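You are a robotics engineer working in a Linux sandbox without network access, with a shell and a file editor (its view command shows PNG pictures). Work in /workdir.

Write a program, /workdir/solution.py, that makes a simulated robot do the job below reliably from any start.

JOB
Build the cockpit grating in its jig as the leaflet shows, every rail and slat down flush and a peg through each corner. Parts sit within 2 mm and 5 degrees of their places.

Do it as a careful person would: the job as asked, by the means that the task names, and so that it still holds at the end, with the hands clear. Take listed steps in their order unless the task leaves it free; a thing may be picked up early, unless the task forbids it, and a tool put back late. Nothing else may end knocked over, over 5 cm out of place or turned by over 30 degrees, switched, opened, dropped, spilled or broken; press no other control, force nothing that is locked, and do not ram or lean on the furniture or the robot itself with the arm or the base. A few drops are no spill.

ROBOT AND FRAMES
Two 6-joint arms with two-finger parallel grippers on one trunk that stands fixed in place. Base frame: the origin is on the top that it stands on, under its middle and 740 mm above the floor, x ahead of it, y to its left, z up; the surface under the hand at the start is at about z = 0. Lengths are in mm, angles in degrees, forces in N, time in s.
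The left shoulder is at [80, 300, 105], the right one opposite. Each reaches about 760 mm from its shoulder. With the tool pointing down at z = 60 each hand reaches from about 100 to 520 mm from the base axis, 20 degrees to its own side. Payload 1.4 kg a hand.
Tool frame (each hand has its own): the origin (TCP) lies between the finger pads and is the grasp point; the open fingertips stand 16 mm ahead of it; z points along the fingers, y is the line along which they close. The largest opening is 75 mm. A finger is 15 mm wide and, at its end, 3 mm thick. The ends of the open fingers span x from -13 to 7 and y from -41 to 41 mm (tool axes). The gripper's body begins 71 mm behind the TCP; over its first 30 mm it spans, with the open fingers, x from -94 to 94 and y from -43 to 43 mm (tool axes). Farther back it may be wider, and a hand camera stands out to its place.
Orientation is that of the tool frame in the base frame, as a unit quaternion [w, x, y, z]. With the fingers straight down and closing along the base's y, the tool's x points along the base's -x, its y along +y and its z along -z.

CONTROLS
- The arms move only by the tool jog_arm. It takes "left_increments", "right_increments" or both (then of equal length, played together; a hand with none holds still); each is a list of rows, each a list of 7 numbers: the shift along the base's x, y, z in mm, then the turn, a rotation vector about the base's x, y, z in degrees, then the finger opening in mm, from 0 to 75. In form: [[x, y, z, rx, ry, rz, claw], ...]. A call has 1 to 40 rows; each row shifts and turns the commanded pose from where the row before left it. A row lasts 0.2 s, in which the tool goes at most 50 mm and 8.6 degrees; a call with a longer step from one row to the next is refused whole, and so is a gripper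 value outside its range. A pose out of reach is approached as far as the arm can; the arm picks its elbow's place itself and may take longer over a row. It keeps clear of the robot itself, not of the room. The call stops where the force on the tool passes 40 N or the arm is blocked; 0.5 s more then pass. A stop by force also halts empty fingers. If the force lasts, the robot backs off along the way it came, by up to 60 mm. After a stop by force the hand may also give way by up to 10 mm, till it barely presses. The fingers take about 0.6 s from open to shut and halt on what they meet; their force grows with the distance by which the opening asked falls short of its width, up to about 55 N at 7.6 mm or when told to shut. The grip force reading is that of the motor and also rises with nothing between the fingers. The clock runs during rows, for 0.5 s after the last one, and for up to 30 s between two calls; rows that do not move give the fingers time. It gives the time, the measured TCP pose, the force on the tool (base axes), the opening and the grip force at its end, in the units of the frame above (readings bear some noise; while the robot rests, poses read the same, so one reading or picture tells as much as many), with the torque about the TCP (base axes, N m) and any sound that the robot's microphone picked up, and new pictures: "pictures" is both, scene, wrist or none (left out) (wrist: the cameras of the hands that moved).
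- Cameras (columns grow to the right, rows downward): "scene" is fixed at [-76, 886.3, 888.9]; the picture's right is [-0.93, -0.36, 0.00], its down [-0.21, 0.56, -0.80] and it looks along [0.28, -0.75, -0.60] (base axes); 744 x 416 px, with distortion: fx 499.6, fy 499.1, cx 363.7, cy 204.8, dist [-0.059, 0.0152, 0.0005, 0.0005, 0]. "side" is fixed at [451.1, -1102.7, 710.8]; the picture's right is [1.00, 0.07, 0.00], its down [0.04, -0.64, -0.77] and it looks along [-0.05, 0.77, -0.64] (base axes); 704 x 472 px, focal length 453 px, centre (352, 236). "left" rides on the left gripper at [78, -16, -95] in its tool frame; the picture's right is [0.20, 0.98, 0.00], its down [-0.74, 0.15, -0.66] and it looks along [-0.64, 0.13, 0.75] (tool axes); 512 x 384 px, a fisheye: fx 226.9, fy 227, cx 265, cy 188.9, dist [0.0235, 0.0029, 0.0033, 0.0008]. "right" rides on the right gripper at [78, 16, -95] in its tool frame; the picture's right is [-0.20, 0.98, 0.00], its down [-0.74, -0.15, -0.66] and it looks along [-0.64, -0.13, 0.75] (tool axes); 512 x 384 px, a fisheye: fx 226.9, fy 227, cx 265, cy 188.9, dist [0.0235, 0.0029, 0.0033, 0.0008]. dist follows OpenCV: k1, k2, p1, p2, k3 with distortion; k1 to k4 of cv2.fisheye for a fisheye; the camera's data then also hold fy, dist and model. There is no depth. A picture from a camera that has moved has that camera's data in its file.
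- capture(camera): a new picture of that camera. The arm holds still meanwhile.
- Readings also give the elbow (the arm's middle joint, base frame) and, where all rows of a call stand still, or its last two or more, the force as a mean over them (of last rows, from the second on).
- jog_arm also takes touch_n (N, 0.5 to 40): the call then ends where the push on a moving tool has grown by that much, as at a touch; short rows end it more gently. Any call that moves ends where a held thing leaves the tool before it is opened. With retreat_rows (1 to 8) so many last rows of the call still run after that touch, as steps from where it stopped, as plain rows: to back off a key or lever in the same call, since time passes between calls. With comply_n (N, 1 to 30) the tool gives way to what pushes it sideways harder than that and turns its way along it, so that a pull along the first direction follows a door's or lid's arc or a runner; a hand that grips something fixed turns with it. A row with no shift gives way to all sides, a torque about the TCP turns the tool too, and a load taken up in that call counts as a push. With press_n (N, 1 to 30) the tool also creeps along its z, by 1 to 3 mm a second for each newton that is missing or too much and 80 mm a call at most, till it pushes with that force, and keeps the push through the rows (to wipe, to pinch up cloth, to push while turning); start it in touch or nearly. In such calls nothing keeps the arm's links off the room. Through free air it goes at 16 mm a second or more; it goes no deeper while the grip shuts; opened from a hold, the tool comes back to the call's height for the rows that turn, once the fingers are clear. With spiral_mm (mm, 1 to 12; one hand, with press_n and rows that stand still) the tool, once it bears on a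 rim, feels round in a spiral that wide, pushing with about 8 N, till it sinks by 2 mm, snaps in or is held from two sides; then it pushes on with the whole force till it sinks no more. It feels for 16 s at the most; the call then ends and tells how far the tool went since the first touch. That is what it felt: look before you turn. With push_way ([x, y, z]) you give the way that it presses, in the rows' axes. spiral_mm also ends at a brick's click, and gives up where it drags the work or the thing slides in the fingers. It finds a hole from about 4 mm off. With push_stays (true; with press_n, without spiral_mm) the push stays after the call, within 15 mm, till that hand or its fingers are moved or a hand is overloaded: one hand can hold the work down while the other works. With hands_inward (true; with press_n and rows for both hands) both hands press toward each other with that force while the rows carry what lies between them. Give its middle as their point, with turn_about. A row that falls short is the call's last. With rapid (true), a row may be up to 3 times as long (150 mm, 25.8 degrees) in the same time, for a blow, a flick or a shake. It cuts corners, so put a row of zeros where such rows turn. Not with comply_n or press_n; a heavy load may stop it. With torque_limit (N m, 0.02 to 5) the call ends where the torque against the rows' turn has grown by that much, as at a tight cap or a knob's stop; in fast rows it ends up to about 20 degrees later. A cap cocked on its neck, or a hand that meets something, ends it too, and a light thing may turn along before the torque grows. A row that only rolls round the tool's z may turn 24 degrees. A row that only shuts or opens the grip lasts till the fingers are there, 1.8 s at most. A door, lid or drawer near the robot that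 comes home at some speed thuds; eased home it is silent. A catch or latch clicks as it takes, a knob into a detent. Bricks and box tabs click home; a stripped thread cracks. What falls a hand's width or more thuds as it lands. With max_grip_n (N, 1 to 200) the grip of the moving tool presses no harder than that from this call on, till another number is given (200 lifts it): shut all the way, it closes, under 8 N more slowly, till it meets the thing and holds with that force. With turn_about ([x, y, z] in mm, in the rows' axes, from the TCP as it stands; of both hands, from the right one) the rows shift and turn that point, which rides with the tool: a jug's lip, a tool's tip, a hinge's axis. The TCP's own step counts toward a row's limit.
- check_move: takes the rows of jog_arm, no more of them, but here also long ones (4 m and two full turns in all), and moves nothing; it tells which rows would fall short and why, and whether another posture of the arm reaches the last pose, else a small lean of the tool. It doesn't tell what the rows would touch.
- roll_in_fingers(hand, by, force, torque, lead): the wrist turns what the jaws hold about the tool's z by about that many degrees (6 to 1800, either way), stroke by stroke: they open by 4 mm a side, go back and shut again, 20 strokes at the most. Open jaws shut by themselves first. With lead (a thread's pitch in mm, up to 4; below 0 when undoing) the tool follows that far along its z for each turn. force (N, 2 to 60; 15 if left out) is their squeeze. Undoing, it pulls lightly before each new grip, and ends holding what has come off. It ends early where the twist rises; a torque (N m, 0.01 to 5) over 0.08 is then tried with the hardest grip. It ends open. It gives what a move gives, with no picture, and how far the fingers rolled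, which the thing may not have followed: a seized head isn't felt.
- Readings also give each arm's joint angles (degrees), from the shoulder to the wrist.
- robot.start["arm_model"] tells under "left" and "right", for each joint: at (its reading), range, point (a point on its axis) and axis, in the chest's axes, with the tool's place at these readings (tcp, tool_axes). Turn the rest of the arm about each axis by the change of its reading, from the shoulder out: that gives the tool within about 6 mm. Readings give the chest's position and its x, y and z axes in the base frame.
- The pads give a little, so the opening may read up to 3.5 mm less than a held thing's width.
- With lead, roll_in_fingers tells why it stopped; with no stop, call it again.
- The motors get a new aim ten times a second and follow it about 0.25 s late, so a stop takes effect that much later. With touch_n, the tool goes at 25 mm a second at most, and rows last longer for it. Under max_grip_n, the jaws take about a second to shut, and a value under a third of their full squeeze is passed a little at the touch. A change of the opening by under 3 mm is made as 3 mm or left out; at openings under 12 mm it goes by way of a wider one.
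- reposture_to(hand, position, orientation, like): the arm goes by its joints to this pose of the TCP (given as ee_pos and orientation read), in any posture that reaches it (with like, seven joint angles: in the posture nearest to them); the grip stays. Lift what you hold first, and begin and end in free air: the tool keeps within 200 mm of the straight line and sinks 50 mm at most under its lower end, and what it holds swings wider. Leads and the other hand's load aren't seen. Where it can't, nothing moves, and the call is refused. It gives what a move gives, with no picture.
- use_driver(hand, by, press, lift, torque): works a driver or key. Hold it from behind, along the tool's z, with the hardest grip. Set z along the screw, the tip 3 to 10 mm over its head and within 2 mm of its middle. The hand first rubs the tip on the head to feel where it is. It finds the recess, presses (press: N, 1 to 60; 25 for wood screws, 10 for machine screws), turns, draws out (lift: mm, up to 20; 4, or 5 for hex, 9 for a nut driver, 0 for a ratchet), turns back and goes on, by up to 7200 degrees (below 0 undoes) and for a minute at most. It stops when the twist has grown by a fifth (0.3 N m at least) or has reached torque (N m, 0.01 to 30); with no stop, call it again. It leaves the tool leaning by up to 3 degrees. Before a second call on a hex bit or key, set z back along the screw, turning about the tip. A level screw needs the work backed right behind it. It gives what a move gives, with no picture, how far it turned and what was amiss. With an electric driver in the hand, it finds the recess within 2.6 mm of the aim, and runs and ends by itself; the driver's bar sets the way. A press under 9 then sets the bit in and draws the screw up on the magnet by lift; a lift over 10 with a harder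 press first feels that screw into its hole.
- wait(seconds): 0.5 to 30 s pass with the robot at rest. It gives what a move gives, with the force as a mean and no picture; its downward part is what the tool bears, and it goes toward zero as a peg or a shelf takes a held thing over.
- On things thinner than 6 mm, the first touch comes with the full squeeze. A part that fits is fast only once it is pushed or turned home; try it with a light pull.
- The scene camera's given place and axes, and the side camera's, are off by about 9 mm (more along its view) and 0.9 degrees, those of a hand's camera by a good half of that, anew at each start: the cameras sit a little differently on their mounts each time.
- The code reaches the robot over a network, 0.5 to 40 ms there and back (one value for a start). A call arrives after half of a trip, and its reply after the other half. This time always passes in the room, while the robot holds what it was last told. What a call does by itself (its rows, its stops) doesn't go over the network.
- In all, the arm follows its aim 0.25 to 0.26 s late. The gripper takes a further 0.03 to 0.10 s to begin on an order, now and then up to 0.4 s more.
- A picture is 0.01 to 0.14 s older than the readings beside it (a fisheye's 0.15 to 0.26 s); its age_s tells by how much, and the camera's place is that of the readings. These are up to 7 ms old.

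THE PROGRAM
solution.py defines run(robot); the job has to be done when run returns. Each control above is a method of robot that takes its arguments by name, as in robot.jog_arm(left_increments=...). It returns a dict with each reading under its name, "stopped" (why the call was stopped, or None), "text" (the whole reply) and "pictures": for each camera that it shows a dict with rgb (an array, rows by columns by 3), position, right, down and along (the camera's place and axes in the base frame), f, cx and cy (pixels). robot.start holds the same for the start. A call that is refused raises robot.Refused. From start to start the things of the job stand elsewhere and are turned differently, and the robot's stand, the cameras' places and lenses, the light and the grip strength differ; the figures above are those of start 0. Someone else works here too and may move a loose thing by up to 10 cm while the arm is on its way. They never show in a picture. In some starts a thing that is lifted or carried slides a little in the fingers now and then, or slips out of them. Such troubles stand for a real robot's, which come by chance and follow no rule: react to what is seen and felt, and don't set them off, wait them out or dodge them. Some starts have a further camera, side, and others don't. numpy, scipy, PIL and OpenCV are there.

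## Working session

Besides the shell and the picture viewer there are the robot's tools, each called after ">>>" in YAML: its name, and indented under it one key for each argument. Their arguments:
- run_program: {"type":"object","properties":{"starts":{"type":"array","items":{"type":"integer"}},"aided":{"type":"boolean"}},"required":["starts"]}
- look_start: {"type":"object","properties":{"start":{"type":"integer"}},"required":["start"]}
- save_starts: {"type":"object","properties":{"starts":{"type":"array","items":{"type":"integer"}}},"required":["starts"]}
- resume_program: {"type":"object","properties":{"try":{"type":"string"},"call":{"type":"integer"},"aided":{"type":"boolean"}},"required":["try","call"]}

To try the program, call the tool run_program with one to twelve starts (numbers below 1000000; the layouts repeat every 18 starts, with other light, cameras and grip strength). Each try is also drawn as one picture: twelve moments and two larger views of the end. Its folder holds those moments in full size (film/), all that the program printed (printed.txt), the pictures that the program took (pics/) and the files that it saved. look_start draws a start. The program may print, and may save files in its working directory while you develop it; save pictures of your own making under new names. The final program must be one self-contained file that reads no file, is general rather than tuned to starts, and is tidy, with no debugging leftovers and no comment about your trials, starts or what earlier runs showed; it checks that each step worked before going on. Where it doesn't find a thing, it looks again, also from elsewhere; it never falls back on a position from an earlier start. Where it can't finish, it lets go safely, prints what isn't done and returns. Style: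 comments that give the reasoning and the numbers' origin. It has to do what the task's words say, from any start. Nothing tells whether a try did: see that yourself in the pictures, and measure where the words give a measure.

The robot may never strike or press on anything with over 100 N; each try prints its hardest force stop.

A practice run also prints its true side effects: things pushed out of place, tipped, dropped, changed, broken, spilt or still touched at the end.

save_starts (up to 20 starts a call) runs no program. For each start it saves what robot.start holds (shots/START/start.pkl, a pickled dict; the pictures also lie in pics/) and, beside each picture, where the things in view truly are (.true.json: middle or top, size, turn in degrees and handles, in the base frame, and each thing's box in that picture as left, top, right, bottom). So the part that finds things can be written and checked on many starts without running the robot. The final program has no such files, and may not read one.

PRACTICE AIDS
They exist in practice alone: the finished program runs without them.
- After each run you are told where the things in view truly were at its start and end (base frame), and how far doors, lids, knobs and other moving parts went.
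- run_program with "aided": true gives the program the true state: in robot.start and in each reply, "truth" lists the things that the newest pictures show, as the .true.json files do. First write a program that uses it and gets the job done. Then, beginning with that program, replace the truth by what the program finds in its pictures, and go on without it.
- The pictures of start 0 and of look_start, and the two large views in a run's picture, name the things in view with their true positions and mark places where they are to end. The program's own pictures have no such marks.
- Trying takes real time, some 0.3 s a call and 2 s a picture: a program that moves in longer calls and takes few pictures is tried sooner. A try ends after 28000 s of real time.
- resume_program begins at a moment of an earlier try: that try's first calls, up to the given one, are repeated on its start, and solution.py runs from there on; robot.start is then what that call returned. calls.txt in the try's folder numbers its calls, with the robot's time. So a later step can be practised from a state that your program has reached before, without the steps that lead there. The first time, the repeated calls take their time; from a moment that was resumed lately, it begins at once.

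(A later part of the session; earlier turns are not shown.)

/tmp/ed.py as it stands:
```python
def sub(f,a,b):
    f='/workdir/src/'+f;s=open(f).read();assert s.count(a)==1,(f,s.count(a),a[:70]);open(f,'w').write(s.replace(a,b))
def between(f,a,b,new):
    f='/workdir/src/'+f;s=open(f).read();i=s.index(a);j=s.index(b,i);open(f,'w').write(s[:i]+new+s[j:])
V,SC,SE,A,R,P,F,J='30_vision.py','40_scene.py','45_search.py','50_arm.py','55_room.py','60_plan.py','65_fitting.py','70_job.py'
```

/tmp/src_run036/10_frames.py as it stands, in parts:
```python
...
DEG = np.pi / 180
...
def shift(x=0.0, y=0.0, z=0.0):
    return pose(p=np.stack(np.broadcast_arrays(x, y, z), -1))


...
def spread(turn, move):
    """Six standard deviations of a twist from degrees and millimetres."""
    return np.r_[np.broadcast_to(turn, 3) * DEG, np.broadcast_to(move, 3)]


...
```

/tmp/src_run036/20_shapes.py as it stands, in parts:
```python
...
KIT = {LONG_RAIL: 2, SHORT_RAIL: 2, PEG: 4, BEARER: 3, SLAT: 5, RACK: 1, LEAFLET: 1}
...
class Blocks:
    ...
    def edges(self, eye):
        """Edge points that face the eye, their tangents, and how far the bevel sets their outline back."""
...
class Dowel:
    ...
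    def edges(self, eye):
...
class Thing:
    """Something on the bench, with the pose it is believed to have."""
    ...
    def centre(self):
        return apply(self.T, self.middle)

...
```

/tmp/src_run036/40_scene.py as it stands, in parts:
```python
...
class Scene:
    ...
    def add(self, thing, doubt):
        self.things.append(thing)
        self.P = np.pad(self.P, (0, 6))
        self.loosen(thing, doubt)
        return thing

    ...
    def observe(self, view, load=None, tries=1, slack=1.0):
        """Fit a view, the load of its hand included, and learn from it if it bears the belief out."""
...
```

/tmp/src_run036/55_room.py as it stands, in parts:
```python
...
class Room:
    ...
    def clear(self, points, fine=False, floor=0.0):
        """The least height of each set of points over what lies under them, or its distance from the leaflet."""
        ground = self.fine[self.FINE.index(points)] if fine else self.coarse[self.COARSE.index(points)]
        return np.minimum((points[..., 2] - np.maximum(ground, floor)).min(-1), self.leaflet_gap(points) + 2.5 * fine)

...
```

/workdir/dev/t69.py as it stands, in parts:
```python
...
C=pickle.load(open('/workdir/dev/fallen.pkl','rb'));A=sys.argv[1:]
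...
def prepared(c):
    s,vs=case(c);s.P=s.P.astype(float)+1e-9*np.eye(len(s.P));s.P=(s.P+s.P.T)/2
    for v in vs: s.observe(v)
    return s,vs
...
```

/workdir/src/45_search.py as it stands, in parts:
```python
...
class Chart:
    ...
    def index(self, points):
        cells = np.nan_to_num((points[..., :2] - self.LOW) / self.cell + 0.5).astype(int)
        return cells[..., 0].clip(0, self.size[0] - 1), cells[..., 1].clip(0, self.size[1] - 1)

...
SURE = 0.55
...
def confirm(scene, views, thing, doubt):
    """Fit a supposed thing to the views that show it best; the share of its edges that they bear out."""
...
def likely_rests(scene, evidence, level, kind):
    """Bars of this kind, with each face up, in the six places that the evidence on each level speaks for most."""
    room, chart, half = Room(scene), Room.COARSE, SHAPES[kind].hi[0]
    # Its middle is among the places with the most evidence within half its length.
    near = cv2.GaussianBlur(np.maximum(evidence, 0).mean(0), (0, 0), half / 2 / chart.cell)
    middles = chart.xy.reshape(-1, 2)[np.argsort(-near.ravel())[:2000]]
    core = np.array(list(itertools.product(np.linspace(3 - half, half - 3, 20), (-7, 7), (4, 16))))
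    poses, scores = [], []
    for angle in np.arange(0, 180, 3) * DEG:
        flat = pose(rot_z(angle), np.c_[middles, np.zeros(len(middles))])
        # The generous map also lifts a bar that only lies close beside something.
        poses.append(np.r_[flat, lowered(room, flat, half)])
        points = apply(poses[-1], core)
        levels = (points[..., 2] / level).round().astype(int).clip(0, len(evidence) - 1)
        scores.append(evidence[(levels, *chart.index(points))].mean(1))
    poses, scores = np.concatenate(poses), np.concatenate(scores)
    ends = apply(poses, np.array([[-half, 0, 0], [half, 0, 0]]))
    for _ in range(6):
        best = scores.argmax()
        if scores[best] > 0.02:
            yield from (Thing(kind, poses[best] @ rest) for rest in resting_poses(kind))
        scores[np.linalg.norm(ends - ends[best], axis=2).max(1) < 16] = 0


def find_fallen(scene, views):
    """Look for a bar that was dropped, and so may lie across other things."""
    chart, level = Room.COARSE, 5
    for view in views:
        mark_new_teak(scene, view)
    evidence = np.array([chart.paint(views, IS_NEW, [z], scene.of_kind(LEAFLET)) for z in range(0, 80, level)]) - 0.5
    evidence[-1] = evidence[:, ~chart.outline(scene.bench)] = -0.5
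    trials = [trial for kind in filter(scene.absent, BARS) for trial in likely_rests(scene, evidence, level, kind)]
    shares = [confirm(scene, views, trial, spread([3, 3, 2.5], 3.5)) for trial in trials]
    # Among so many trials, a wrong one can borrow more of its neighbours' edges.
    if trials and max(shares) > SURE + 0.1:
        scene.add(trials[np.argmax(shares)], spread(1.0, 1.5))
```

View /tmp/a.png

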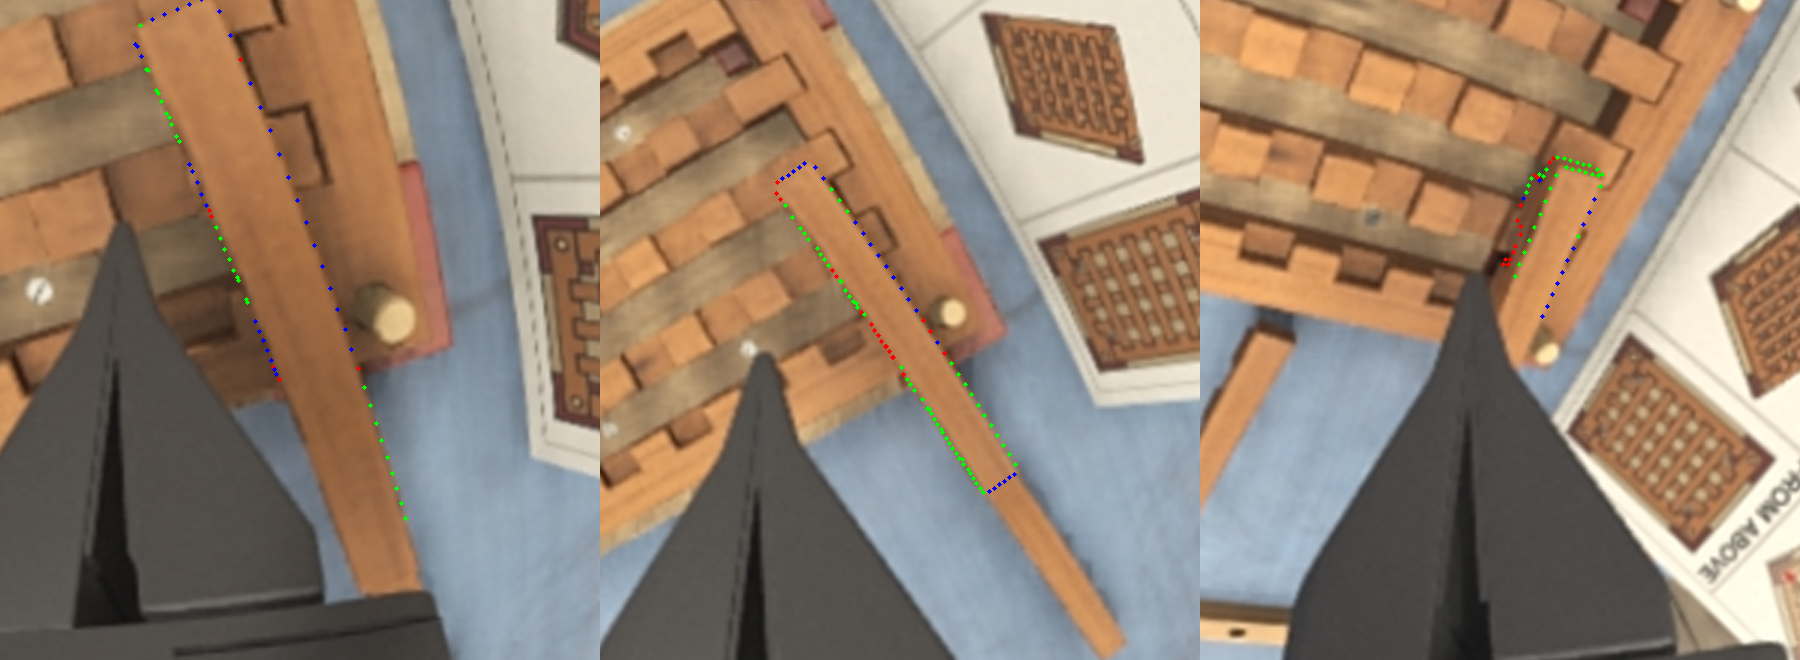

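```bash
cd /workdir && cat src/55_room.py src/60_plan.py
```

```text
# ---------------------------------------------------------------- keeping clear of things

def finger_outline(heights):
    """Points round a finger at these values of the tool's z, with y = 0 on the pad; the inner ones come first."""
    x0, x1, thickness = (np.interp(heights, FINGER[::-1, 0], column) for column in FINGER[::-1, 1:].T)
    return np.concatenate([np.c_[x, thickness * outer, heights] for outer in (0, 1) for x in (x0, x1)])


def on_both_fingers(points, half_opening):
    points = points + np.multiply.outer(half_opening, [0, 1, 0])[..., None, :]
    return np.concatenate([points, points * [1, -1, 1]], -2)


FINGER_END = finger_outline(np.array([19.5, 16, 12, 6, 0, -7, -14, -22]))
FINGER_ROOT = finger_outline(np.array([-32, -44, -56]))
# The edges of the gripper's body, and the camera's housing, a ball of 17 mm.
HAND_BODY = np.array([(x, y, z) for z, count in ((-62, 8), (-82, 3), (-101, 4))
                      for x in np.linspace(-98, 5, count) for y in np.linspace(-46, 46, count) if x in (-98, 5) or abs(y) == 46])
CAMERA_BALL = np.r_[17 * np.eye(3), -17 * np.eye(3), [[12, 0, 12], [-40, 0, 10]]] + [0, 0, -5]
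# Balls of 40 mm along the forearm and the wrist: the link, and the place in it.
ARM_BALLS = ((2, (120, 0, 60)), (2, (180, 0, 60)), (3, (0, 0, 0)), (4, (0, 0, 0)), (5, (0, 0, -50)))
TALL = 1000


def base_gap(hand, points):
    """How far each set of points keeps out of the space round an arm's base that the robot may refuse to enter."""
    x, y, z = np.moveaxis(np.abs(points - ARM_BASE[hand] * [1, 1, 0]), -1, 0)
    return np.minimum(np.hypot(x, y) - 82, np.max([x - 50, y - 138, z - 60], axis=0)).min(-1)


class Room:
    """What the hands must keep clear of: the leaflet, a fine height map for the fingers' ends, a generous one for the rest."""
    FINE, COARSE = Chart(1.5), Chart(4.0)

    def __init__(self, scene, *without):
        self.calibrations, self.leaflets, blocks = scene.calibrations, [], []
        for thing in scene.things:
            if thing.kind == JIG:
                blocks += [apply(thing.T, box_corners(lo, hi)) for lo, hi in zip(thing.shape.los, thing.shape.his)]
            elif thing.kind == LEAFLET:
                self.leaflets.append(inverse(thing.T))
            elif thing not in without:
                blocks += self.bar_blocks(thing)
        ring = Dowel.ring(np.arange(16) * np.pi / 8)
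        blocks.append(ring * 55 + [0, 0, TALL])                                 # the post between the arms
        for base in ARM_BASE.values():
            blocks += [base * [1, 1, 0] + ring * 62 + [0, 0, TALL], base * [1, 1, 0] + box_corners([-35, -100, 0], [35, 100, 10])]
        # Other benches with things on them adjoin this one, and a wall runs behind it.
        wall = scene.bench[:, 0].max() + 25
        blocks.append(box_corners([wall, Chart.LOW[1], 0], [*Chart.HIGH, TALL]))
        self.fine, self.coarse = (self.draw(chart, blocks, scene.bench, margin)
                                  for chart, margin in ((self.FINE, 1.5), (self.COARSE, 12)))

    @staticmethod
    def bar_blocks(thing):
        """An upright part as it is, laps and all; any other as its box."""
        if thing.kind in (LONG_RAIL, SHORT_RAIL) and thing.T[2, 2] > 0.9:
            return [apply(thing.T, box_corners(lo, hi)) for lo, hi in zip(thing.shape.los, thing.shape.his)]
        return [apply(thing.T, thing.shape.skin())] if thing.kind == PEG else [thing.corners]

    @staticmethod
    def draw(chart, blocks, bench, margin):
        heights = chart.grow(chart.outline(bench), 16) * np.float32(-50) + 50
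        for block in sorted(blocks, key=lambda block: block[:, 2].max()):
            chart.fill(heights, block, block[:, 2].max())
        return chart.grow(heights, margin)

    def leaflet_gap(self, points):
        """The distance from the card and all that is behind it, less the 5 mm by which its place may be in doubt."""
        gaps = np.full(points.shape[:-2], np.inf)
        for T in self.leaflets:
            x, y, z = np.moveaxis(apply(T, points), -1, 0)
            out = np.array([-x, np.abs(y), z]).T - SHAPES[LEAFLET].hi * [0, 1, 1]
            gaps = (np.linalg.norm(np.maximum(out, 0), axis=-1) + np.minimum(out.max(-1), 0)).T.min(-1) - 5
        return gaps

    def clear(self, points, fine=False, floor=0.0):
        """The least height of each set of points over what lies under them, or its distance from the leaflet."""
        ground = self.fine[self.FINE.index(points)] if fine else self.coarse[self.COARSE.index(points)]
        return np.minimum((points[..., 2] - np.maximum(ground, floor)).min(-1), self.leaflet_gap(points) + 2.5 * fine)

    def hand_points(self, hand, tools, half_opening):
        body = np.r_[HAND_BODY, CAMERA_BALL + self.calibrations[hand].nominal[:3, 3]]
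        return np.concatenate([apply(tools, body), apply(tools, on_both_fingers(FINGER_ROOT, half_opening))], -2)

    def headroom(self, hand, q, tools, half_opening, floor=0.0):
        """The clearance of all of the arm but the fingers' ends."""
        frames = links(hand, q)
        balls = np.stack([apply(frames[link], place) for link, place in ARM_BALLS], -2)
        rims = np.concatenate([balls + step for step in ([30, 0, -40], [-30, 0, -40], [0, 30, -40], [0, -30, -40])], -2)
        # The arm doesn't stand in its own way.
        rims[..., 2] += 2 * TALL * (np.linalg.norm((rims - ARM_BASE[hand])[..., :2], axis=-1) < 80)
        points = np.concatenate([self.hand_points(hand, tools, half_opening), rims], -2)
        return np.minimum(self.clear(points, floor=floor), self.leaflet_gap(balls) - 38)

    def rate(self, hand, tools, widths):
        """The cost of gripping or letting go at these tool poses, infinite if impossible, and the gap for each finger."""
        calibration = self.calibrations[hand]
        costs, gaps = np.full(len(tools), np.inf), np.zeros(len(tools))
        # Leant by over 70 degrees, the hand would lie on the bench.
        at = np.flatnonzero(tools[:, 2, 2] < -0.35)
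        at = at[joint_room(solve_joints(hand, tools[at])) > -8 * DEG]
        q = calibration.joints(tools[at])
        spare = calibration.spare(q)
        at, q, spare = (values[spare > 2 * DEG] for values in (at, q, spare))
        tools, half = tools[at], np.broadcast_to(widths, len(costs))[at] / 2
        head = self.headroom(hand, q, tools, half + 6)
        cost = np.where(head > 2, 1.5 * ramp(spare, 16 * DEG, 2 * DEG) ** 2 + ramp(head, 16, 2), np.inf)
        cost += 4 * ramp(base_gap(hand, self.hand_points(hand, tools, half + 6)), 5, -15)
        # With the elbow nearly straight the hand ends up to 5 mm off its aim.
        cost += 1.5 * ramp(q[:, 2], -35 * DEG, -60 * DEG) ** 2
        # Room beside a finger and along it, the gap that this allows, and what less room would cost.
        free = self.clear(apply(tools, on_both_fingers(FINGER_END, half)), fine=True) > 1
        outer = FINGER_END[len(FINGER_END) // 2:]
        lengthwise = np.repeat([-1, 1], len(outer) // 2)[:, None] * [1, 0, 0]
        for beside, along, gap, penalty in ((4.5, 0, 3.5, np.inf), (9, 1, 5.5, 1.2), (15, 3, 9.0, 0.4)):
            free &= self.clear(apply(tools, on_both_fingers(outer + along * lengthwise, half + beside)), fine=True) > 1
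            cost[~free] += penalty
            gaps[at[free]] = gap
        costs[at] = cost
        return costs, gaps

    def clearance(self, arm, q, half_opening, floor=0.0):
        """The clearance of the whole arm and of its load at these joint angles."""
        tools = arm.calibration.tool(q)
        points = on_both_fingers(FINGER_END[::2], half_opening)
        if arm.load:
            lo, hi = arm.load.thing.shape.lo, arm.load.thing.shape.hi
            points = np.r_[points, apply(arm.hold, np.linspace(box_corners(lo, hi)[:4], box_corners(lo, hi)[4:], 11).reshape(-1, 3))]
        return np.min([self.headroom(arm.hand, q, tools, half_opening, floor), self.clear(apply(tools, points), floor=floor),
                       base_gap(arm.hand, self.hand_points(arm.hand, tools, half_opening)) + 18], axis=0)

    def route(self, arm, goal, half_opening, rng):
        """Joint angles to pass on the way to a goal: the best of many ways through two points drawn toward a high posture."""
        shares = np.clip(np.sort(rng.uniform(-0.4, 1.4, (250, 2, 6)), axis=1), 0, 1)
        together = rng.random(len(shares)) < 0.6
        shares[together] = shares[together][..., :1]
        vias = arm.q + shares * (goal - arm.q)
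        high = np.c_[rng.uniform(-20, 25, len(vias)), rng.uniform(-15, 20, len(vias)), rng.uniform(-30, -5, len(vias))] * DEG
        pull = rng.random((len(vias), 1, 1)) ** 2 * rng.uniform(0.5, 1, (len(vias), 2, 1))
        vias[..., 1:4] += pull * (high[:, None] - vias[..., 1:4])
        ways = np.concatenate([np.broadcast_to(arm.q, (len(vias), 1, 6)), vias, np.broadcast_to(goal, (len(vias), 1, 6))], 1)
        q = np.concatenate([np.linspace(ways[:, k], ways[:, k + 1], 14, axis=1) for k in range(3)], 1)
        # Someone may have stood a peg anywhere. The ends of the way are given, so no more room than theirs is asked.
        clear = self.clearance(arm, q, half_opening, floor=PEG_LENGTH)
        tips = apply(arm.calibration.tool(q), TIP)
        steps = np.linalg.norm(np.diff(tips, axis=1), axis=2) + 60 * np.abs(np.diff(q, axis=1)).max(2)
        gone = np.pad(np.cumsum(steps, axis=1), ((0, 0), (1, 0)))
        wanted = np.minimum(np.minimum(clear[:, :1] + 0.1 * gone, clear[:, -1:] + 0.1 * (gone[:, -1:] - gone)), 24)
        lack = (wanted - clear).max(1)
        # A load is carried low, so that it wouldn't fall far.
        best = np.argmin(40 * np.maximum(lack, 0) + gone[:, -1] + 3 * bool(arm.load) * tips[..., 2].mean(1))
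        if lack[best] > 18:
            raise Mishap("no free way")
        return ways[best, 1:]
# ---------------------------------------------------------------- choosing grips and ways

def seat(x, y, yaw=0):
    return pose(rot_z(yaw * DEG), (x, y, BOARD_TOP))


# The parts' places in the jig's frame, in the leaflet's order; the rails' pockets face inward.
SEATS = {LONG_RAIL: [seat(0, 90, 180), seat(0, -90)],
         SHORT_RAIL: [seat(-132, 0, -90), seat(132, 0, 90)],
         PEG: [seat(x, y) for x in (-132, 132) for y in (-90, 90)],
         BEARER: [seat(0, k * PITCH) for k in (-1, 0, 1)],
         SLAT: [seat(k * PITCH, 0, 90) for k in range(-2, 3)]}
# What it costs to pick a part up and set it down once more, in the units of `Room.rate`.
TRIP = 2.2
# The middle of the pads' ends lies this high on a peg's axis, so that they hold the 14 mm that stay above the rails.
PEG_GRIP = 28.5
# A part to fetch; the hand, and the part's turn, grip and width; the places where it may go, the cost of going on
# from each, the numbers of the seats that lead the list; points to keep away from; and its lean when let go.
Trip = collections.namedtuple("Trip", "thing hand turn grip width places values seats shun lean", defaults=[(), np.eye(4)])
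Destination = collections.namedtuple("Destination", "place gap seat")
Push = collections.namedtuple("Push", "thing hand tools end")


def about_middle(kind, R):
    middle = Thing(kind, None).middle
    return pose(R, middle - R @ middle)


class Grips:
    """The ways to hold a kind of part, and the part's symmetries.

    A grip is a tool pose in the part's frame, a width, a cost, and a further cost for seating the part with it.
    """
    OUTLINE = finger_outline(np.linspace(FINGER[0, 0], -10, 60))

    def __init__(self, kind):
        self.kind = kind
        if kind == PEG:
            turns = [rot_x(flip) @ rot_z(yaw * DEG) for flip in (0, np.pi) for yaw in range(0, 360, 15)]
            rows = self.peg_grips()
        else:
            handed = kind in (LONG_RAIL, SHORT_RAIL)
            turns = [np.eye(3)] if handed else [np.eye(3), rot_z(np.pi)]
            rows = [row for k in range(4) for end in range(1 + handed)
                    for row in self.bar_grips(about_middle(kind, rot_x(k * np.pi / 2) @ rot_z(end * np.pi)))]
        self.poses, self.widths, self.costs, self.seating = map(np.array, zip(*rows))
        self.turns = np.array([about_middle(kind, R) for R in turns])

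    @staticmethod
    def blindness(pitch):
        """From a hand that leans far, the camera sees the seat end-on."""
        return 2 * ramp(abs(pitch), 30, 38) + 4 * ramp(abs(pitch), 44, 51)

    def askew(self, angle):
        """The symmetries, leant either way along the line on which the fingers close; the squeeze rights the part."""
        pivot, yaws = ([0, 0, PEG_GRIP], (-5, 0, 5)) if self.kind == PEG else ([0, 0, BAR_HEIGHT / 2], (0,))
        return np.concatenate([self.turns @ pose(rot_z(yaw * DEG)) @ motion(np.r_[lean, np.zeros(5)], np.array(pivot))
                               for yaw in yaws for lean in {-angle, angle}])

    def peg_grips(self):
        for pitch in (-30, -20, -10, 0, 10, 20, 30, 40, 46, 51, 54, 57):
            R = rot_y(-pitch * DEG) @ DOWN
            yield pose(R, [0, 0, PEG_GRIP] - R @ [0, 0, 9]), 2 * PEG_RADIUS, (abs(pitch - 10) / 45) ** 2, self.blindness(pitch)
        # The hand can pitch by just a right angle, so a lying peg can be stood up only if it is taken at
        # one end of that range, -44 or 58. With the other grips it is laid where there is room for that.
        # The fingertips reach 4.3 mm past its axis, and too far down it for seating.
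        for pitch in (-44, 58, 75, 95, 115):
            R = rot_y(-pitch * DEG) @ DOWN
            x, _, z = (self.OUTLINE @ R.T).T * [[np.sign(pitch)], [1], [1]]
            held = z[x > x.max() - 6]
            yield pose(R, (np.sign(pitch) * (4.3 - x.max()), 0, 24 - held.mean())), 2 * PEG_RADIUS, 4.0, np.inf
        # One that has rolled against something is taken by its two ends, with its axis at one of the pads' edges.
        for x, z in ((7.5, 15.5), (1, 19)):
            yield pose(np.eye(3)[[2, 0, 1]], (-z, -x, PEG_LENGTH / 2)), PEG_LENGTH, 4.5, np.inf

    def bar_grips(self, face):
        """Grips on the full wood between two notches, from above the face that this turn brings up."""
        shape = SHAPES[self.kind]
        _, width, height = np.abs(face[:3, :3] @ (shape.hi - shape.lo))
        top = (BAR_HEIGHT + height) / 2
        options = list(itertools.product((-20, -10, 0, 10, 20, 30, 38, 44), np.array([-1.5, -0.5, 0.5, 1.5]) * PITCH))
        if face[2, 2] > 0.5:
            # A far bar may be within reach only at the very end of its top.
            options += itertools.product((38, 44, 49), [11 - shape.his[shape.his[:, 2] == BAR_HEIGHT, 0].max()])
        for (pitch, along), (depth, weakness) in itertools.product(options, ((17, 0), (12, 0.3), (9, 0.8), (6.5, 2.5))):
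            R = rot_y(-pitch * DEG) @ DOWN
            x, _, z = (self.OUTLINE @ R.T).T
            sunk = x[z < z.min() + depth]
            T = pose(R, (along - (sunk.min() + sunk.max()) / 2, 0, top - depth - z.min()))
            leverage = 0.9 * (abs(along) > PITCH) + 0.9 * (abs(along) > 1.5 * PITCH)
< truncated 33 characters >, weakness + leverage + (abs(pitch - 5) / 45) ** 2, self.blindness(pitch)


GRIPS = {kind: Grips(kind) for kind in SEATS}


def swings(bar):
    """Ways to swing a bar round with a fingertip: its motions, and for each the tip's possible ways with their costs.

    A bar pushed at d from its middle turns about the point at d - sqrt(d^2 + l^2), with l half its length.
    """
    flat = pose(rot_z(heading(bar.T)), bar.centre * [1, 1, 0])
    hi = apply(inverse(flat), bar.corners).max(0)
    for d, side, angle in itertools.product(np.array([-0.9, -0.7, -0.4, 0.4, 0.7, 0.9]) * hi[0], (-1, 1), (20, 35, 50, 65)):
        pivot = apply(flat, np.array([d - np.sign(d) * np.hypot(d, hi[0]), 0, 0]))
        moves = np.array([motion(np.r_[0, 0, -side * np.sign(d) * a * DEG, 0, 0, 0], pivot) for a in np.linspace(0, angle, 7)])
        # A leant finger has to come down well behind the bar to hook it.
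        yield moves, [(apply(moves @ flat, np.array([d, side * (hi[1] + behind), hi[2] - 0.44 * behind])), angle / 60 + doubt)
                      for behind, doubt in ((16, 0), (9, 3))]


def rakes(peg):
    """As `swings`, for pushing a peg straight along. One that lies rolls best across its axis."""
    for way, length in itertools.product(Dowel.ring(np.arange(18) * np.pi / 9), (30, 60, 90)):
        start = np.r_[peg.centre[:2], peg.corners[:, 2].min() + 4] - ((peg.corners - peg.centre) @ way).max() * way
        yield (pose(p=np.outer(np.linspace(0, length, 7), way)),
               [(start + np.outer(np.linspace(-18, length, 7), way), length / 80 + abs(peg.T[:3, 2] @ way))])


class Planner:
    """Finds the cheapest way for a part to a seat, by way of free spots on the bench if need be.

    One arm seldom reaches both a part and the jig with the same grip: bearers lie on the other arm's
    side, rails may face the wrong way and far parts can only be taken by their near end.
    """

    def __init__(self, scene):
        self.scene, self.rng = scene, np.random.default_rng(0)
        # Where a hand's fingertips were when something went wrong, and how the hand was turned.
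        self.failures = []

    def rate(self, room, hand, tools, widths):
        costs, gaps = room.rate(hand, tools, widths)
        for failed, T in self.failures:
            costs += 1.5 * (failed == hand) * (np.abs((tools - T)[:, :3] * [80, 80, 80, 1]).max((1, 2)) < 25)
        return costs, gaps

    def table(self, room, grips, places, turns):
        """The cost at each place of each hand's grips, with the part taken in each of these turns."""
        parts = []
        for some in np.array_split(places, 1 + len(places) * len(turns) * len(grips.poses) // 12000):
            tools = some[:, None, None] @ turns[:, None] @ grips.poses
            widths = np.broadcast_to(grips.widths, tools.shape[:3]).ravel()
            parts.append([self.rate(room, hand, tools.reshape(-1, 4, 4), widths)[0].reshape(tools.shape[:3]) for hand in HANDS])
        return np.concatenate(parts, 1).swapaxes(0, 1) + grips.costs / 2

    def fitting(self, room, hand, kind, places, grips):
        """For parts with these seats and grips, the cost of working them in with each of their MIRRORS."""
        offsets = np.array([[step[0] for step in fitting_steps(kind, *mirror)[:7]] for mirror in MIRRORS[kind]])
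        tools = places[:, None, None] @ offsets @ grips[..., None, None, :, :]
        calibration = self.scene.calibrations[hand]
        q = calibration.joints(tools)
        head = np.nan_to_num(room.headroom(hand, q, tools, SHAPES[kind].hi[1])).min(-1)
        spare = calibration.spare(q).min(-1)
        return np.where((head > -2) & (spare > -DEG), 2 * ramp(spare, 10 * DEG, 0) + 3 * ramp(head, 10, 0), np.inf)

    def open_seats(self, kind):
        taken = [thing.seat for thing in self.scene.of_kind(kind)]
        return [k for k in range(len(SEATS[kind])) if k not in taken]

    def seat_places(self, kind):
        """A peg is let go a little above its seat."""
        return self.scene.jig.T @ np.array(SEATS[kind])[self.open_seats(kind)] @ shift(z=4 * (kind == PEG))

    def spots(self, room, kind, count):
        """Free places on the bench, and what it costs to be near other things or near its edge there."""
        low, high = self.scene.bench.min(0), self.scene.bench.max(0)
        xy = self.rng.uniform(low + 40, high - 40, (12 * count, 2))
        reach = np.min([np.linalg.norm(xy - base[:2], axis=1) for base in ARM_BASE.values()], axis=0)
        xy = xy[(reach > 170) & (reach < 560)]
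        places = pose(rot_z(self.rng.uniform(0, 2 * np.pi, len(xy))), np.c_[xy, np.zeros(len(xy))])
        if kind == PEG:
            places[::3] = places[::3] @ resting_poses(PEG)[1]
        costs = self.crowding(room, kind, places) + ramp(np.minimum(xy - low, high - xy).min(1), 150, 40)
        best = np.argsort(costs, kind="stable")[:min(count, np.isfinite(costs).sum())]
        return places[best], costs[best]

    @staticmethod
    def crowding(room, kind, places):
        shape, free = SHAPES[kind], []
        shares = np.array(list(itertools.product(*(np.linspace(0, 1, n) for n in (15, 4, 3)))))
        for spare in (4, 20):
            points = apply(places, shape.lo - spare + shares * (shape.hi - shape.lo + 2 * spare))
            free.append(room.clear(points * [1, 1, 0] + [0, 0, 1]) > 0)
        return np.where(free[0], 0.8 * ~free[1], np.inf)

    def onward(self, room, kind, count, seating):
        """Seats and this many spots; the cost of going on from each; and of each hand's grips to the best of them."""
        grips, places = GRIPS[kind], self.seat_places(kind)
        values = np.zeros(len(places))
        table = self.table(room, grips, places, grips.turns) + grips.costs / 2 + grips.seating
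        for k, hand in enumerate(HANDS):
            at, turn, grip = np.nonzero(np.isfinite(table[:, k]))
            costs = self.fitting(room, hand, kind, places[at] @ grips.turns[turn], grips.poses[grip])
            table[at, k, turn, grip] += costs.min(1)
        table = table.min(2)
        if count:
            spots, crowding = self.spots(room, kind, count)
            at_spots = self.table(room, grips, spots, grips.turns).min(2)
            places, table = np.r_[places, spots], np.r_[table, at_spots]
            values = np.r_[values, np.full(len(spots), np.inf)]
            for _ in range(3):
                values[-len(spots):] = TRIP + crowding + (at_spots + (table + values[:, None, None]).min(0)).min((1, 2))
            values[:-len(spots)] = 0 if seating else np.inf
        return places, values, (table + values[:, None, None]).min(0)

    def origins(self, thing, turns, *moved):
        """The cost of each grip on a part where it lies, once these others are out of the way."""
        return self.table(Room(self.scene, thing, *moved), GRIPS[thing.kind], thing.T[None], turns)[0]

    def trip(self, things, askew=0.0, seating=True):
        """The best first trip for any of these parts of one kind, or None. Without `seating` it ends on a spot."""
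        grips, room = GRIPS[things[0].kind], Room(self.scene, *filter(self.scene.on_jig, things))
        turns, seats = grips.askew(askew), self.open_seats(grips.kind)
        origins = np.array([self.origins(thing, turns) for thing in things])
        for count in (0, 250, 900)[not seating:] if np.isfinite(origins).any() else ():
            places, values, onward = self.onward(room, grips.kind, count, seating)
            total = origins + onward[:, None]
            if total.min() < (np.inf if count else TRIP + 2):
                k, hand, turn, grip = np.unravel_index(total.argmin(), total.shape)
                values[:len(seats)] += grips.seating[grip]
                return Trip(things[k], HANDS[hand], turns[turn], grips.poses[grip], grips.widths[grip], places, values, seats)
        return None

    def righting(self, things, askew=0.0):
        """A trip that lets a toppled bar go with the hand rolled by 65 degrees, so that it tips onto its next face."""
        options = []
        for thing in things:
            if thing.kind != PEG and thing.T[2, 2] < 0.7:
                grips, room = GRIPS[thing.kind], Room(self.scene)
                turns, (spots, crowding) = grips.askew(askew), self.spots(room, thing.kind, 200)
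                origins = self.origins(thing, turns)
                for sign in (-1, 1):
                    lean = pose(rot_x(sign * (115 if thing.T[2, 2] < -0.7 else 25) * DEG))
                    # The lower finger can't open downward, and the bar's edge is to touch down before it does.
                    places = shift(z=4.5 - apply(lean, thing.box)[:, 2].min()) @ spots @ lean
                    total = origins + (self.table(room, grips, places, grips.turns[:1]) + crowding[:, None, None, None]).min(0)
                    hand, turn, grip = np.unravel_index(total.argmin(), total.shape)
                    options.append((total.min(), Trip(thing, HANDS[hand], turns[turn], grips.poses[grip], grips.widths[grip],
                                                      spots, crowding, [], lean=lean)))
        cost, trip = min(options, key=lambda option: option[0], default=(np.inf, None))
        return trip if np.isfinite(cost) else None

    def clearing(self, things):
        """A trip that takes away another part which is all that keeps one of these from being gripped."""
        for thing, other in itertools.product(things, self.scene.of_kind(*SEATS)):
            if other not in things and other.seat is None and np.linalg.norm(other.centre - thing.centre) < other.radius + 160:
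                if np.isfinite(self.origins(thing, GRIPS[thing.kind].turns, other)).any():
                    trip = self.trip([other], seating=False)
                    if trip:
                        return trip._replace(shun=(thing.centre,))
        return None

    def destination(self, arm, trip, lift):
        """Where to take the load as it is really held: its pose there, the fingers' gap, and the seat's number or None.

        Fingers that reach too deep may stop it up to `lift` short of the ground.
        """
        room, kind = Room(self.scene), arm.load.thing.kind
        places = trip.places[:, None] @ GRIPS[kind].turns @ trip.lean
        skin = SHAPES[kind].skin()
        places[..., 2, 3] += apply(trip.places[:, None], skin)[..., 2].min(-1) - apply(places, skin)[..., 2].min(-1)
        tools = shift(z=lift) @ places @ inverse(arm.hold)
        costs, gaps = (column.reshape(places.shape[:2])
                       for column in self.rate(room, arm.hand, tools.reshape(-1, 4, 4), arm.load.width))
        spots, extra = trip.places[len(trip.seats):], trip.values.copy()
        extra[len(trip.seats):] += self.crowding(room, kind, spots) + sum(
            5 * (np.linalg.norm(spots[:, :3, 3] - place, axis=1) < 250) for place in trip.shun)
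        at, turn = np.nonzero(np.isfinite(costs[:len(trip.seats)]))
        costs[at, turn] += self.fitting(room, arm.hand, kind, places[at, turn], inverse(arm.hold)).min(1)
        costs += extra[:, None] + np.nan_to_num(0.15 * np.abs(arm.joints(tools) - arm.q).sum(-1))
        k, turn = np.unravel_index(costs.argmin(), costs.shape)
        best = Destination(places[k, turn], gaps[k, turn], dict(enumerate(trip.seats)).get(k))
        return best if np.isfinite(costs.min()) else None

    def hook_poses(self, room, hand, tips):
        """Tool poses that put the shut fingertips at these points in turn, as upright as reach allows; or None."""
        x, y, _ = (tips - ARM_BASE[hand]).T
        leant = rot_z(np.arctan2(y, x))[:, None] @ rot_y(-np.arange(20, 64) * DEG)
        calibration, best, most = self.scene.calibrations[hand], None, 3
        for spin in (0, 15, -15, 30, -30, 60, -60, 90, -90):
            R = leant @ rot_z(spin * DEG) @ DOWN
            tools = pose(R, tips[:, None] - R @ TIP)
            reached = calibration.spare(calibration.joints(tools)) > 3 * DEG
            if reached.any(1).all():
                tools = tools[np.arange(len(tips)), reached.argmax(1)]
                head = room.headroom(hand, calibration.joints(tools), tools, 0.0).min()
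                if head > most and room.clear(apply(tools, on_both_fingers(FINGER_END, 3.0)), fine=True).min() > 1:
                    best, most = tools, head
        return best

    def push(self, things):
        """The best way to draw one of these parts within reach: the part, the hand, the fingers' poses in its frame, its end pose."""
        def reach(T):
            return min(np.linalg.norm(T[:3, 3] - base) for base in ARM_BASE.values())

        options = []
        for thing in things:
            room, grips = Room(self.scene, thing), GRIPS[thing.kind]
            for moves, hooks in (rakes if thing.kind == PEG else swings)(thing):
                if room.clear(apply(moves[1:] @ thing.T, thing.shape.skin()) + [0, 0, 2], fine=True).min() > 0:
                    end = moves[-1] @ thing.T
                    grip, nearer = self.table(room, grips, end[None], grips.turns).min(), reach(thing.T) - reach(end)
                    if grip < 8 or nearer > 4:
                        options += [(min(grip, 8) - nearer / 100 + cost, thing, room, tips, end) for tips, cost in hooks]
        for _, thing, room, tips, end in sorted(options, key=lambda option: option[0]):
            for hand in HANDS:
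                tools = self.hook_poses(room, hand, tips)
                if tools is not None:
                    return Push(thing, hand, inverse(thing.T) @ tools, end)
        return None

    def viewpoints(self, place, count):
        """Hands and joint angles whose cameras look down on a place from different sides."""
        room, n, found = Room(self.scene), 3000, []
        lean = self.rng.uniform(0, 50 * DEG, n)
        R = rot_z(self.rng.uniform(0, 2 * np.pi, n)) @ rot_y(lean) @ rot_z(self.rng.uniform(0, 2 * np.pi, n)) @ DOWN
        distance = self.rng.uniform(200, 360, n)
        # The fingers cover the picture's lower half, so the place is put 18 degrees above its middle.
        cameras = pose(R @ rot_x(-18 * DEG), place - R[:, :, 2] * distance[:, None])
        for hand, calibration in self.scene.calibrations.items():
            tools = cameras @ inverse(calibration.mount())
            q = calibration.joints(tools)
            at = np.flatnonzero((calibration.spare(q) > 4 * DEG) & (base_gap(hand, room.hand_points(hand, tools, 0.0)) > 10))
            free = np.minimum(room.headroom(hand, q[at], tools[at], 0.0), room.clear(apply(tools[at], FINGER_END), floor=PEG_LENGTH))
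            found += [(hand, q[k], cameras[k, :3, 3], lean[k] + distance[k] / 500) for k in at[free > 30]]
        chosen = []
        while found and len(chosen) < count:
            chosen.append(min(found, key=lambda new: new[3] + sum(
                ramp(np.linalg.norm(new[2] - old[2]), 160, 0) + (new[0] != old[0]) for old in chosen)))
        return [entry[:2] for entry in chosen]
```

```bash
cd /workdir && cat /tmp/ed.py && python - <<'EOF'
exec(open('/tmp/ed.py').read())
sub(SE,'''        scores.append(evidence[(levels, *chart.index(points))].mean(1))
''','''        buried = room.fine[room.FINE.index(points)] > points[..., 2] + 3
        scores.append((evidence[(levels, *chart.index(points))] - buried).mean(1))
''')
between(SE,'''    shares = [confirm(scene, views, trial, spread([3, 3, 2.5], 3.5)) for trial in trials]''','''        scene.add(trials[np.argmax(shares)], spread(1.0, 1.5))''','''    doubt = spread([3, 3, 2.5], 3.5)
    shares = [confirm(scene, views, trial, doubt) for trial in trials]
    # Teak on teak, a bar's ends hardly show, so the best are tried farther along their length as well.
    for k, along in itertools.product(np.argsort(shares)[-2:], (-14, -7, 0, 7, 14)):
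        trials.append(Thing(trials[k].kind, trials[k].T @ shift(along)))
        shares.append(confirm(scene, views, trials[-1], doubt))
    # Among so many trials, a wrong one can borrow more of its neighbours' edges.
    if trials and max(shares) > SURE + 0.1:
''')
EOF
tail -22 src/45_search.py
```

```text
def sub(f,a,b):
    f='/workdir/src/'+f;s=open(f).read();assert s.count(a)==1,(f,s.count(a),a[:70]);open(f,'w').write(s.replace(a,b))
def between(f,a,b,new):
    f='/workdir/src/'+f;s=open(f).read();i=s.index(a);j=s.index(b,i);open(f,'w').write(s[:i]+new+s[j:])
V,SC,SE,A,R,P,F,J='30_vision.py','40_scene.py','45_search.py','50_arm.py','55_room.py','60_plan.py','65_fitting.py','70_job.py'
        if scores[best] > 0.02:
            yield from (Thing(kind, poses[best] @ rest) for rest in resting_poses(kind))
        scores[np.linalg.norm(ends - ends[best], axis=2).max(1) < 16] = 0


def find_fallen(scene, views):
    """Look for a bar that was dropped, and so may lie across other things."""
    chart, level = Room.COARSE, 5
    for view in views:
        mark_new_teak(scene, view)
    evidence = np.array([chart.paint(views, IS_NEW, [z], scene.of_kind(LEAFLET)) for z in range(0, 80, level)]) - 0.5
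    evidence[-1] = evidence[:, ~chart.outline(scene.bench)] = -0.5
    trials = [trial for kind in filter(scene.absent, BARS) for trial in likely_rests(scene, evidence, level, kind)]
    doubt = spread([3, 3, 2.5], 3.5)
    shares = [confirm(scene, views, trial, doubt) for trial in trials]
    # Teak on teak, a bar's ends hardly show, so the best are tried farther along their length as well.
    for k, along in itertools.product(np.argsort(shares)[-2:], (-14, -7, 0, 7, 14)):
        trials.append(Thing(trials[k].kind, trials[k].T @ shift(along)))
        shares.append(confirm(scene, views, trials[-1], doubt))
    # Among so many trials, a wrong one can borrow more of its neighbours' edges.
    if trials and max(shares) > SURE + 0.1:
        scene.add(trials[np.argmax(shares)], spread(1.0, 1.5))
```

```bash
cd /workdir && cat > dev/t72.py <<'EOF'
"""find_fallen: true share, then the best false share with the bar known. t72.py part/of | indices"""
import sys
_a=sys.argv[1:];sys.argv=['x','0/1']
exec(open('/workdir/dev/t69.py').read())
TR=[];_cc=confirm
def confirm(scene,views,thing,doubt): sh=_cc(scene,views,thing,doubt);TR.append((sh,thing));return sh
for i in list(range(len(C)))[int(_a[0].split('/')[0])::int(_a[0].split('/')[1])] if '/' in _a[0] else map(int,_a):
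    c=C[i];s,vs=prepared(c);n=len(s.things);TR.clear();t=time.time();find_fallen(s,vs);dt=time.time()-t;tr=c['truth']
    if not TR: print(i,'no trials');continue
    sh,f=max(TR,key=lambda r:r[0]);first=max(r[0] for r in TR[:-10])
    if len(s.things)==n: s.add(f,spread(1,1.5))
    for v in vs: s.observe(v)
    KIT[f.kind]+=1;TR.clear();find_fallen(s,vs);KIT[f.kind]-=1
    print(i,f.kind[-4:],f.centre.round().astype(int).tolist(),'up%d'%(np.arccos(f.T[2,2])/DEG),'%.2f->%.2f'%(first,sh),('z%d tilt%d d%d'%(tr[0][2],tr[2],np.linalg.norm(f.centre-tr[0]))) if tr else '','false %.2f'%max([r[0] for r in TR]+[0]),'%ds'%dt,flush=True)
EOF
(OMP_NUM_THREADS=1 python dev/t72.py 0/2 > /tmp/f0.txt 2>&1 &  OMP_NUM_THREADS=1 python dev/t72.py 1/2 > /tmp/f1.txt 2>&1; wait); sort -n /tmp/f0.txt /tmp/f1.txt
```

```text
0 arer [411, 291, 9] up1 0.90->0.91 z10 tilt0 d1 false 0.00 5s
1 arer [564, 291, 10] up1 0.92->0.93 z10 tilt0 d0 false 0.00 5s
2 slat [111, -704, 11] up90 0.86->0.86 z10 tilt90 d1 false 0.00 4s
3 arer [506, 213, 11] up177 0.90->0.90 z10 tilt180 d0 false 0.00 5s
4 slat [158, -18, 10] up179 0.91->0.92 z89 tilt66 d82 false 0.00 5s
5 rail [336, 71, 10] up0 0.88->0.89 z10 tilt0 d1 false 0.00 10s
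6 rail [64, -687, 10] up0 0.91->0.91 z10 tilt0 d0 false 0.00 7s
7 arer [282, 324, 10] up91 0.88->0.89 z10 tilt90 d0 false 0.00 5s
8 slat [110, -498, 10] up1 0.93->0.93 z10 tilt0 d0 false 0.00 4s
9 slat [218, -787, 10] up1 0.85->0.85 z10 tilt0 d1 false 0.00 4s
10 rail [53, -580, 9] up178 0.86->0.87 z10 tilt180 d0 false 0.00 7s
11 rail [19, -609, 10] up1 0.81->0.82 z10 tilt0 d0 false 0.00 7s
12 rail [317, -543, 10] up177 0.88->0.89 z10 tilt180 d1 false 0.00 7s
13 rail [152, -770, 10] up0 0.80->0.80 z10 tilt0 d0 false 0.00 6s
14 slat [-21, -697, 10] up3 0.96->0.96 z10 tilt0 d1 false 0.00 4s
15 rail [264, 403, 9] up1 0.89->0.89 z10 tilt0 d0 false 0.00 7s
16 slat [15, -605, 10] up178 0.85->0.85 z13 tilt148 d2 false 0.00 4s
17 slat [498, 171, 10] up88 0.89->0.91 z10 tilt90 d0 false 0.00 4s
18 rail [361, 214, 10] up0 0.91->0.91 z10 tilt0 d0 false 0.00 7s
19 rail [255, -788, 11] up1 0.82->0.83 z10 tilt0 d0 false 0.00 7s
20 arer [-116, -565, 10] up89 0.85->0.85 z10 tilt90 d0 false 0.00 5s
21 rail [289, 376, 16] up89 0.88->0.90 z16 tilt90 d0 false 0.00 7s
22 rail [392, -31, 10] up0 0.84->0.84 z10 tilt0 d0 false 0.00 10s
23 rail [262, -392, 27] up3 0.79->0.80 z27 tilt4 d1 false 0.00 8s
24 rail [269, -382, 26] up2 0.78->0.78 z26 tilt4 d0 false 0.00 8s
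25 rail [325, -456, 11] up1 0.86->0.87 z10 tilt0 d1 false 0.00 7s
26 rail [347, 86, 11] up0 0.86->0.86  false 0.76 8s
27 rail [-40, -553, 11] up1 0.86->0.86  false 0.00 9s
28 rail [493, -261, 22] up0 0.78->0.78  false 0.00 13s
29 slat [454, -230, 41] up1 0.51->0.60  false 0.00 6s
30 rail [418, -402, 31] up1 0.77->0.80  false 0.00 8s
31 slat [435, -388, 17] up176 0.83->0.84  false 0.00 5s
32 slat [490, 86, 10] up89 0.89->0.89  false 0.00 4s
```

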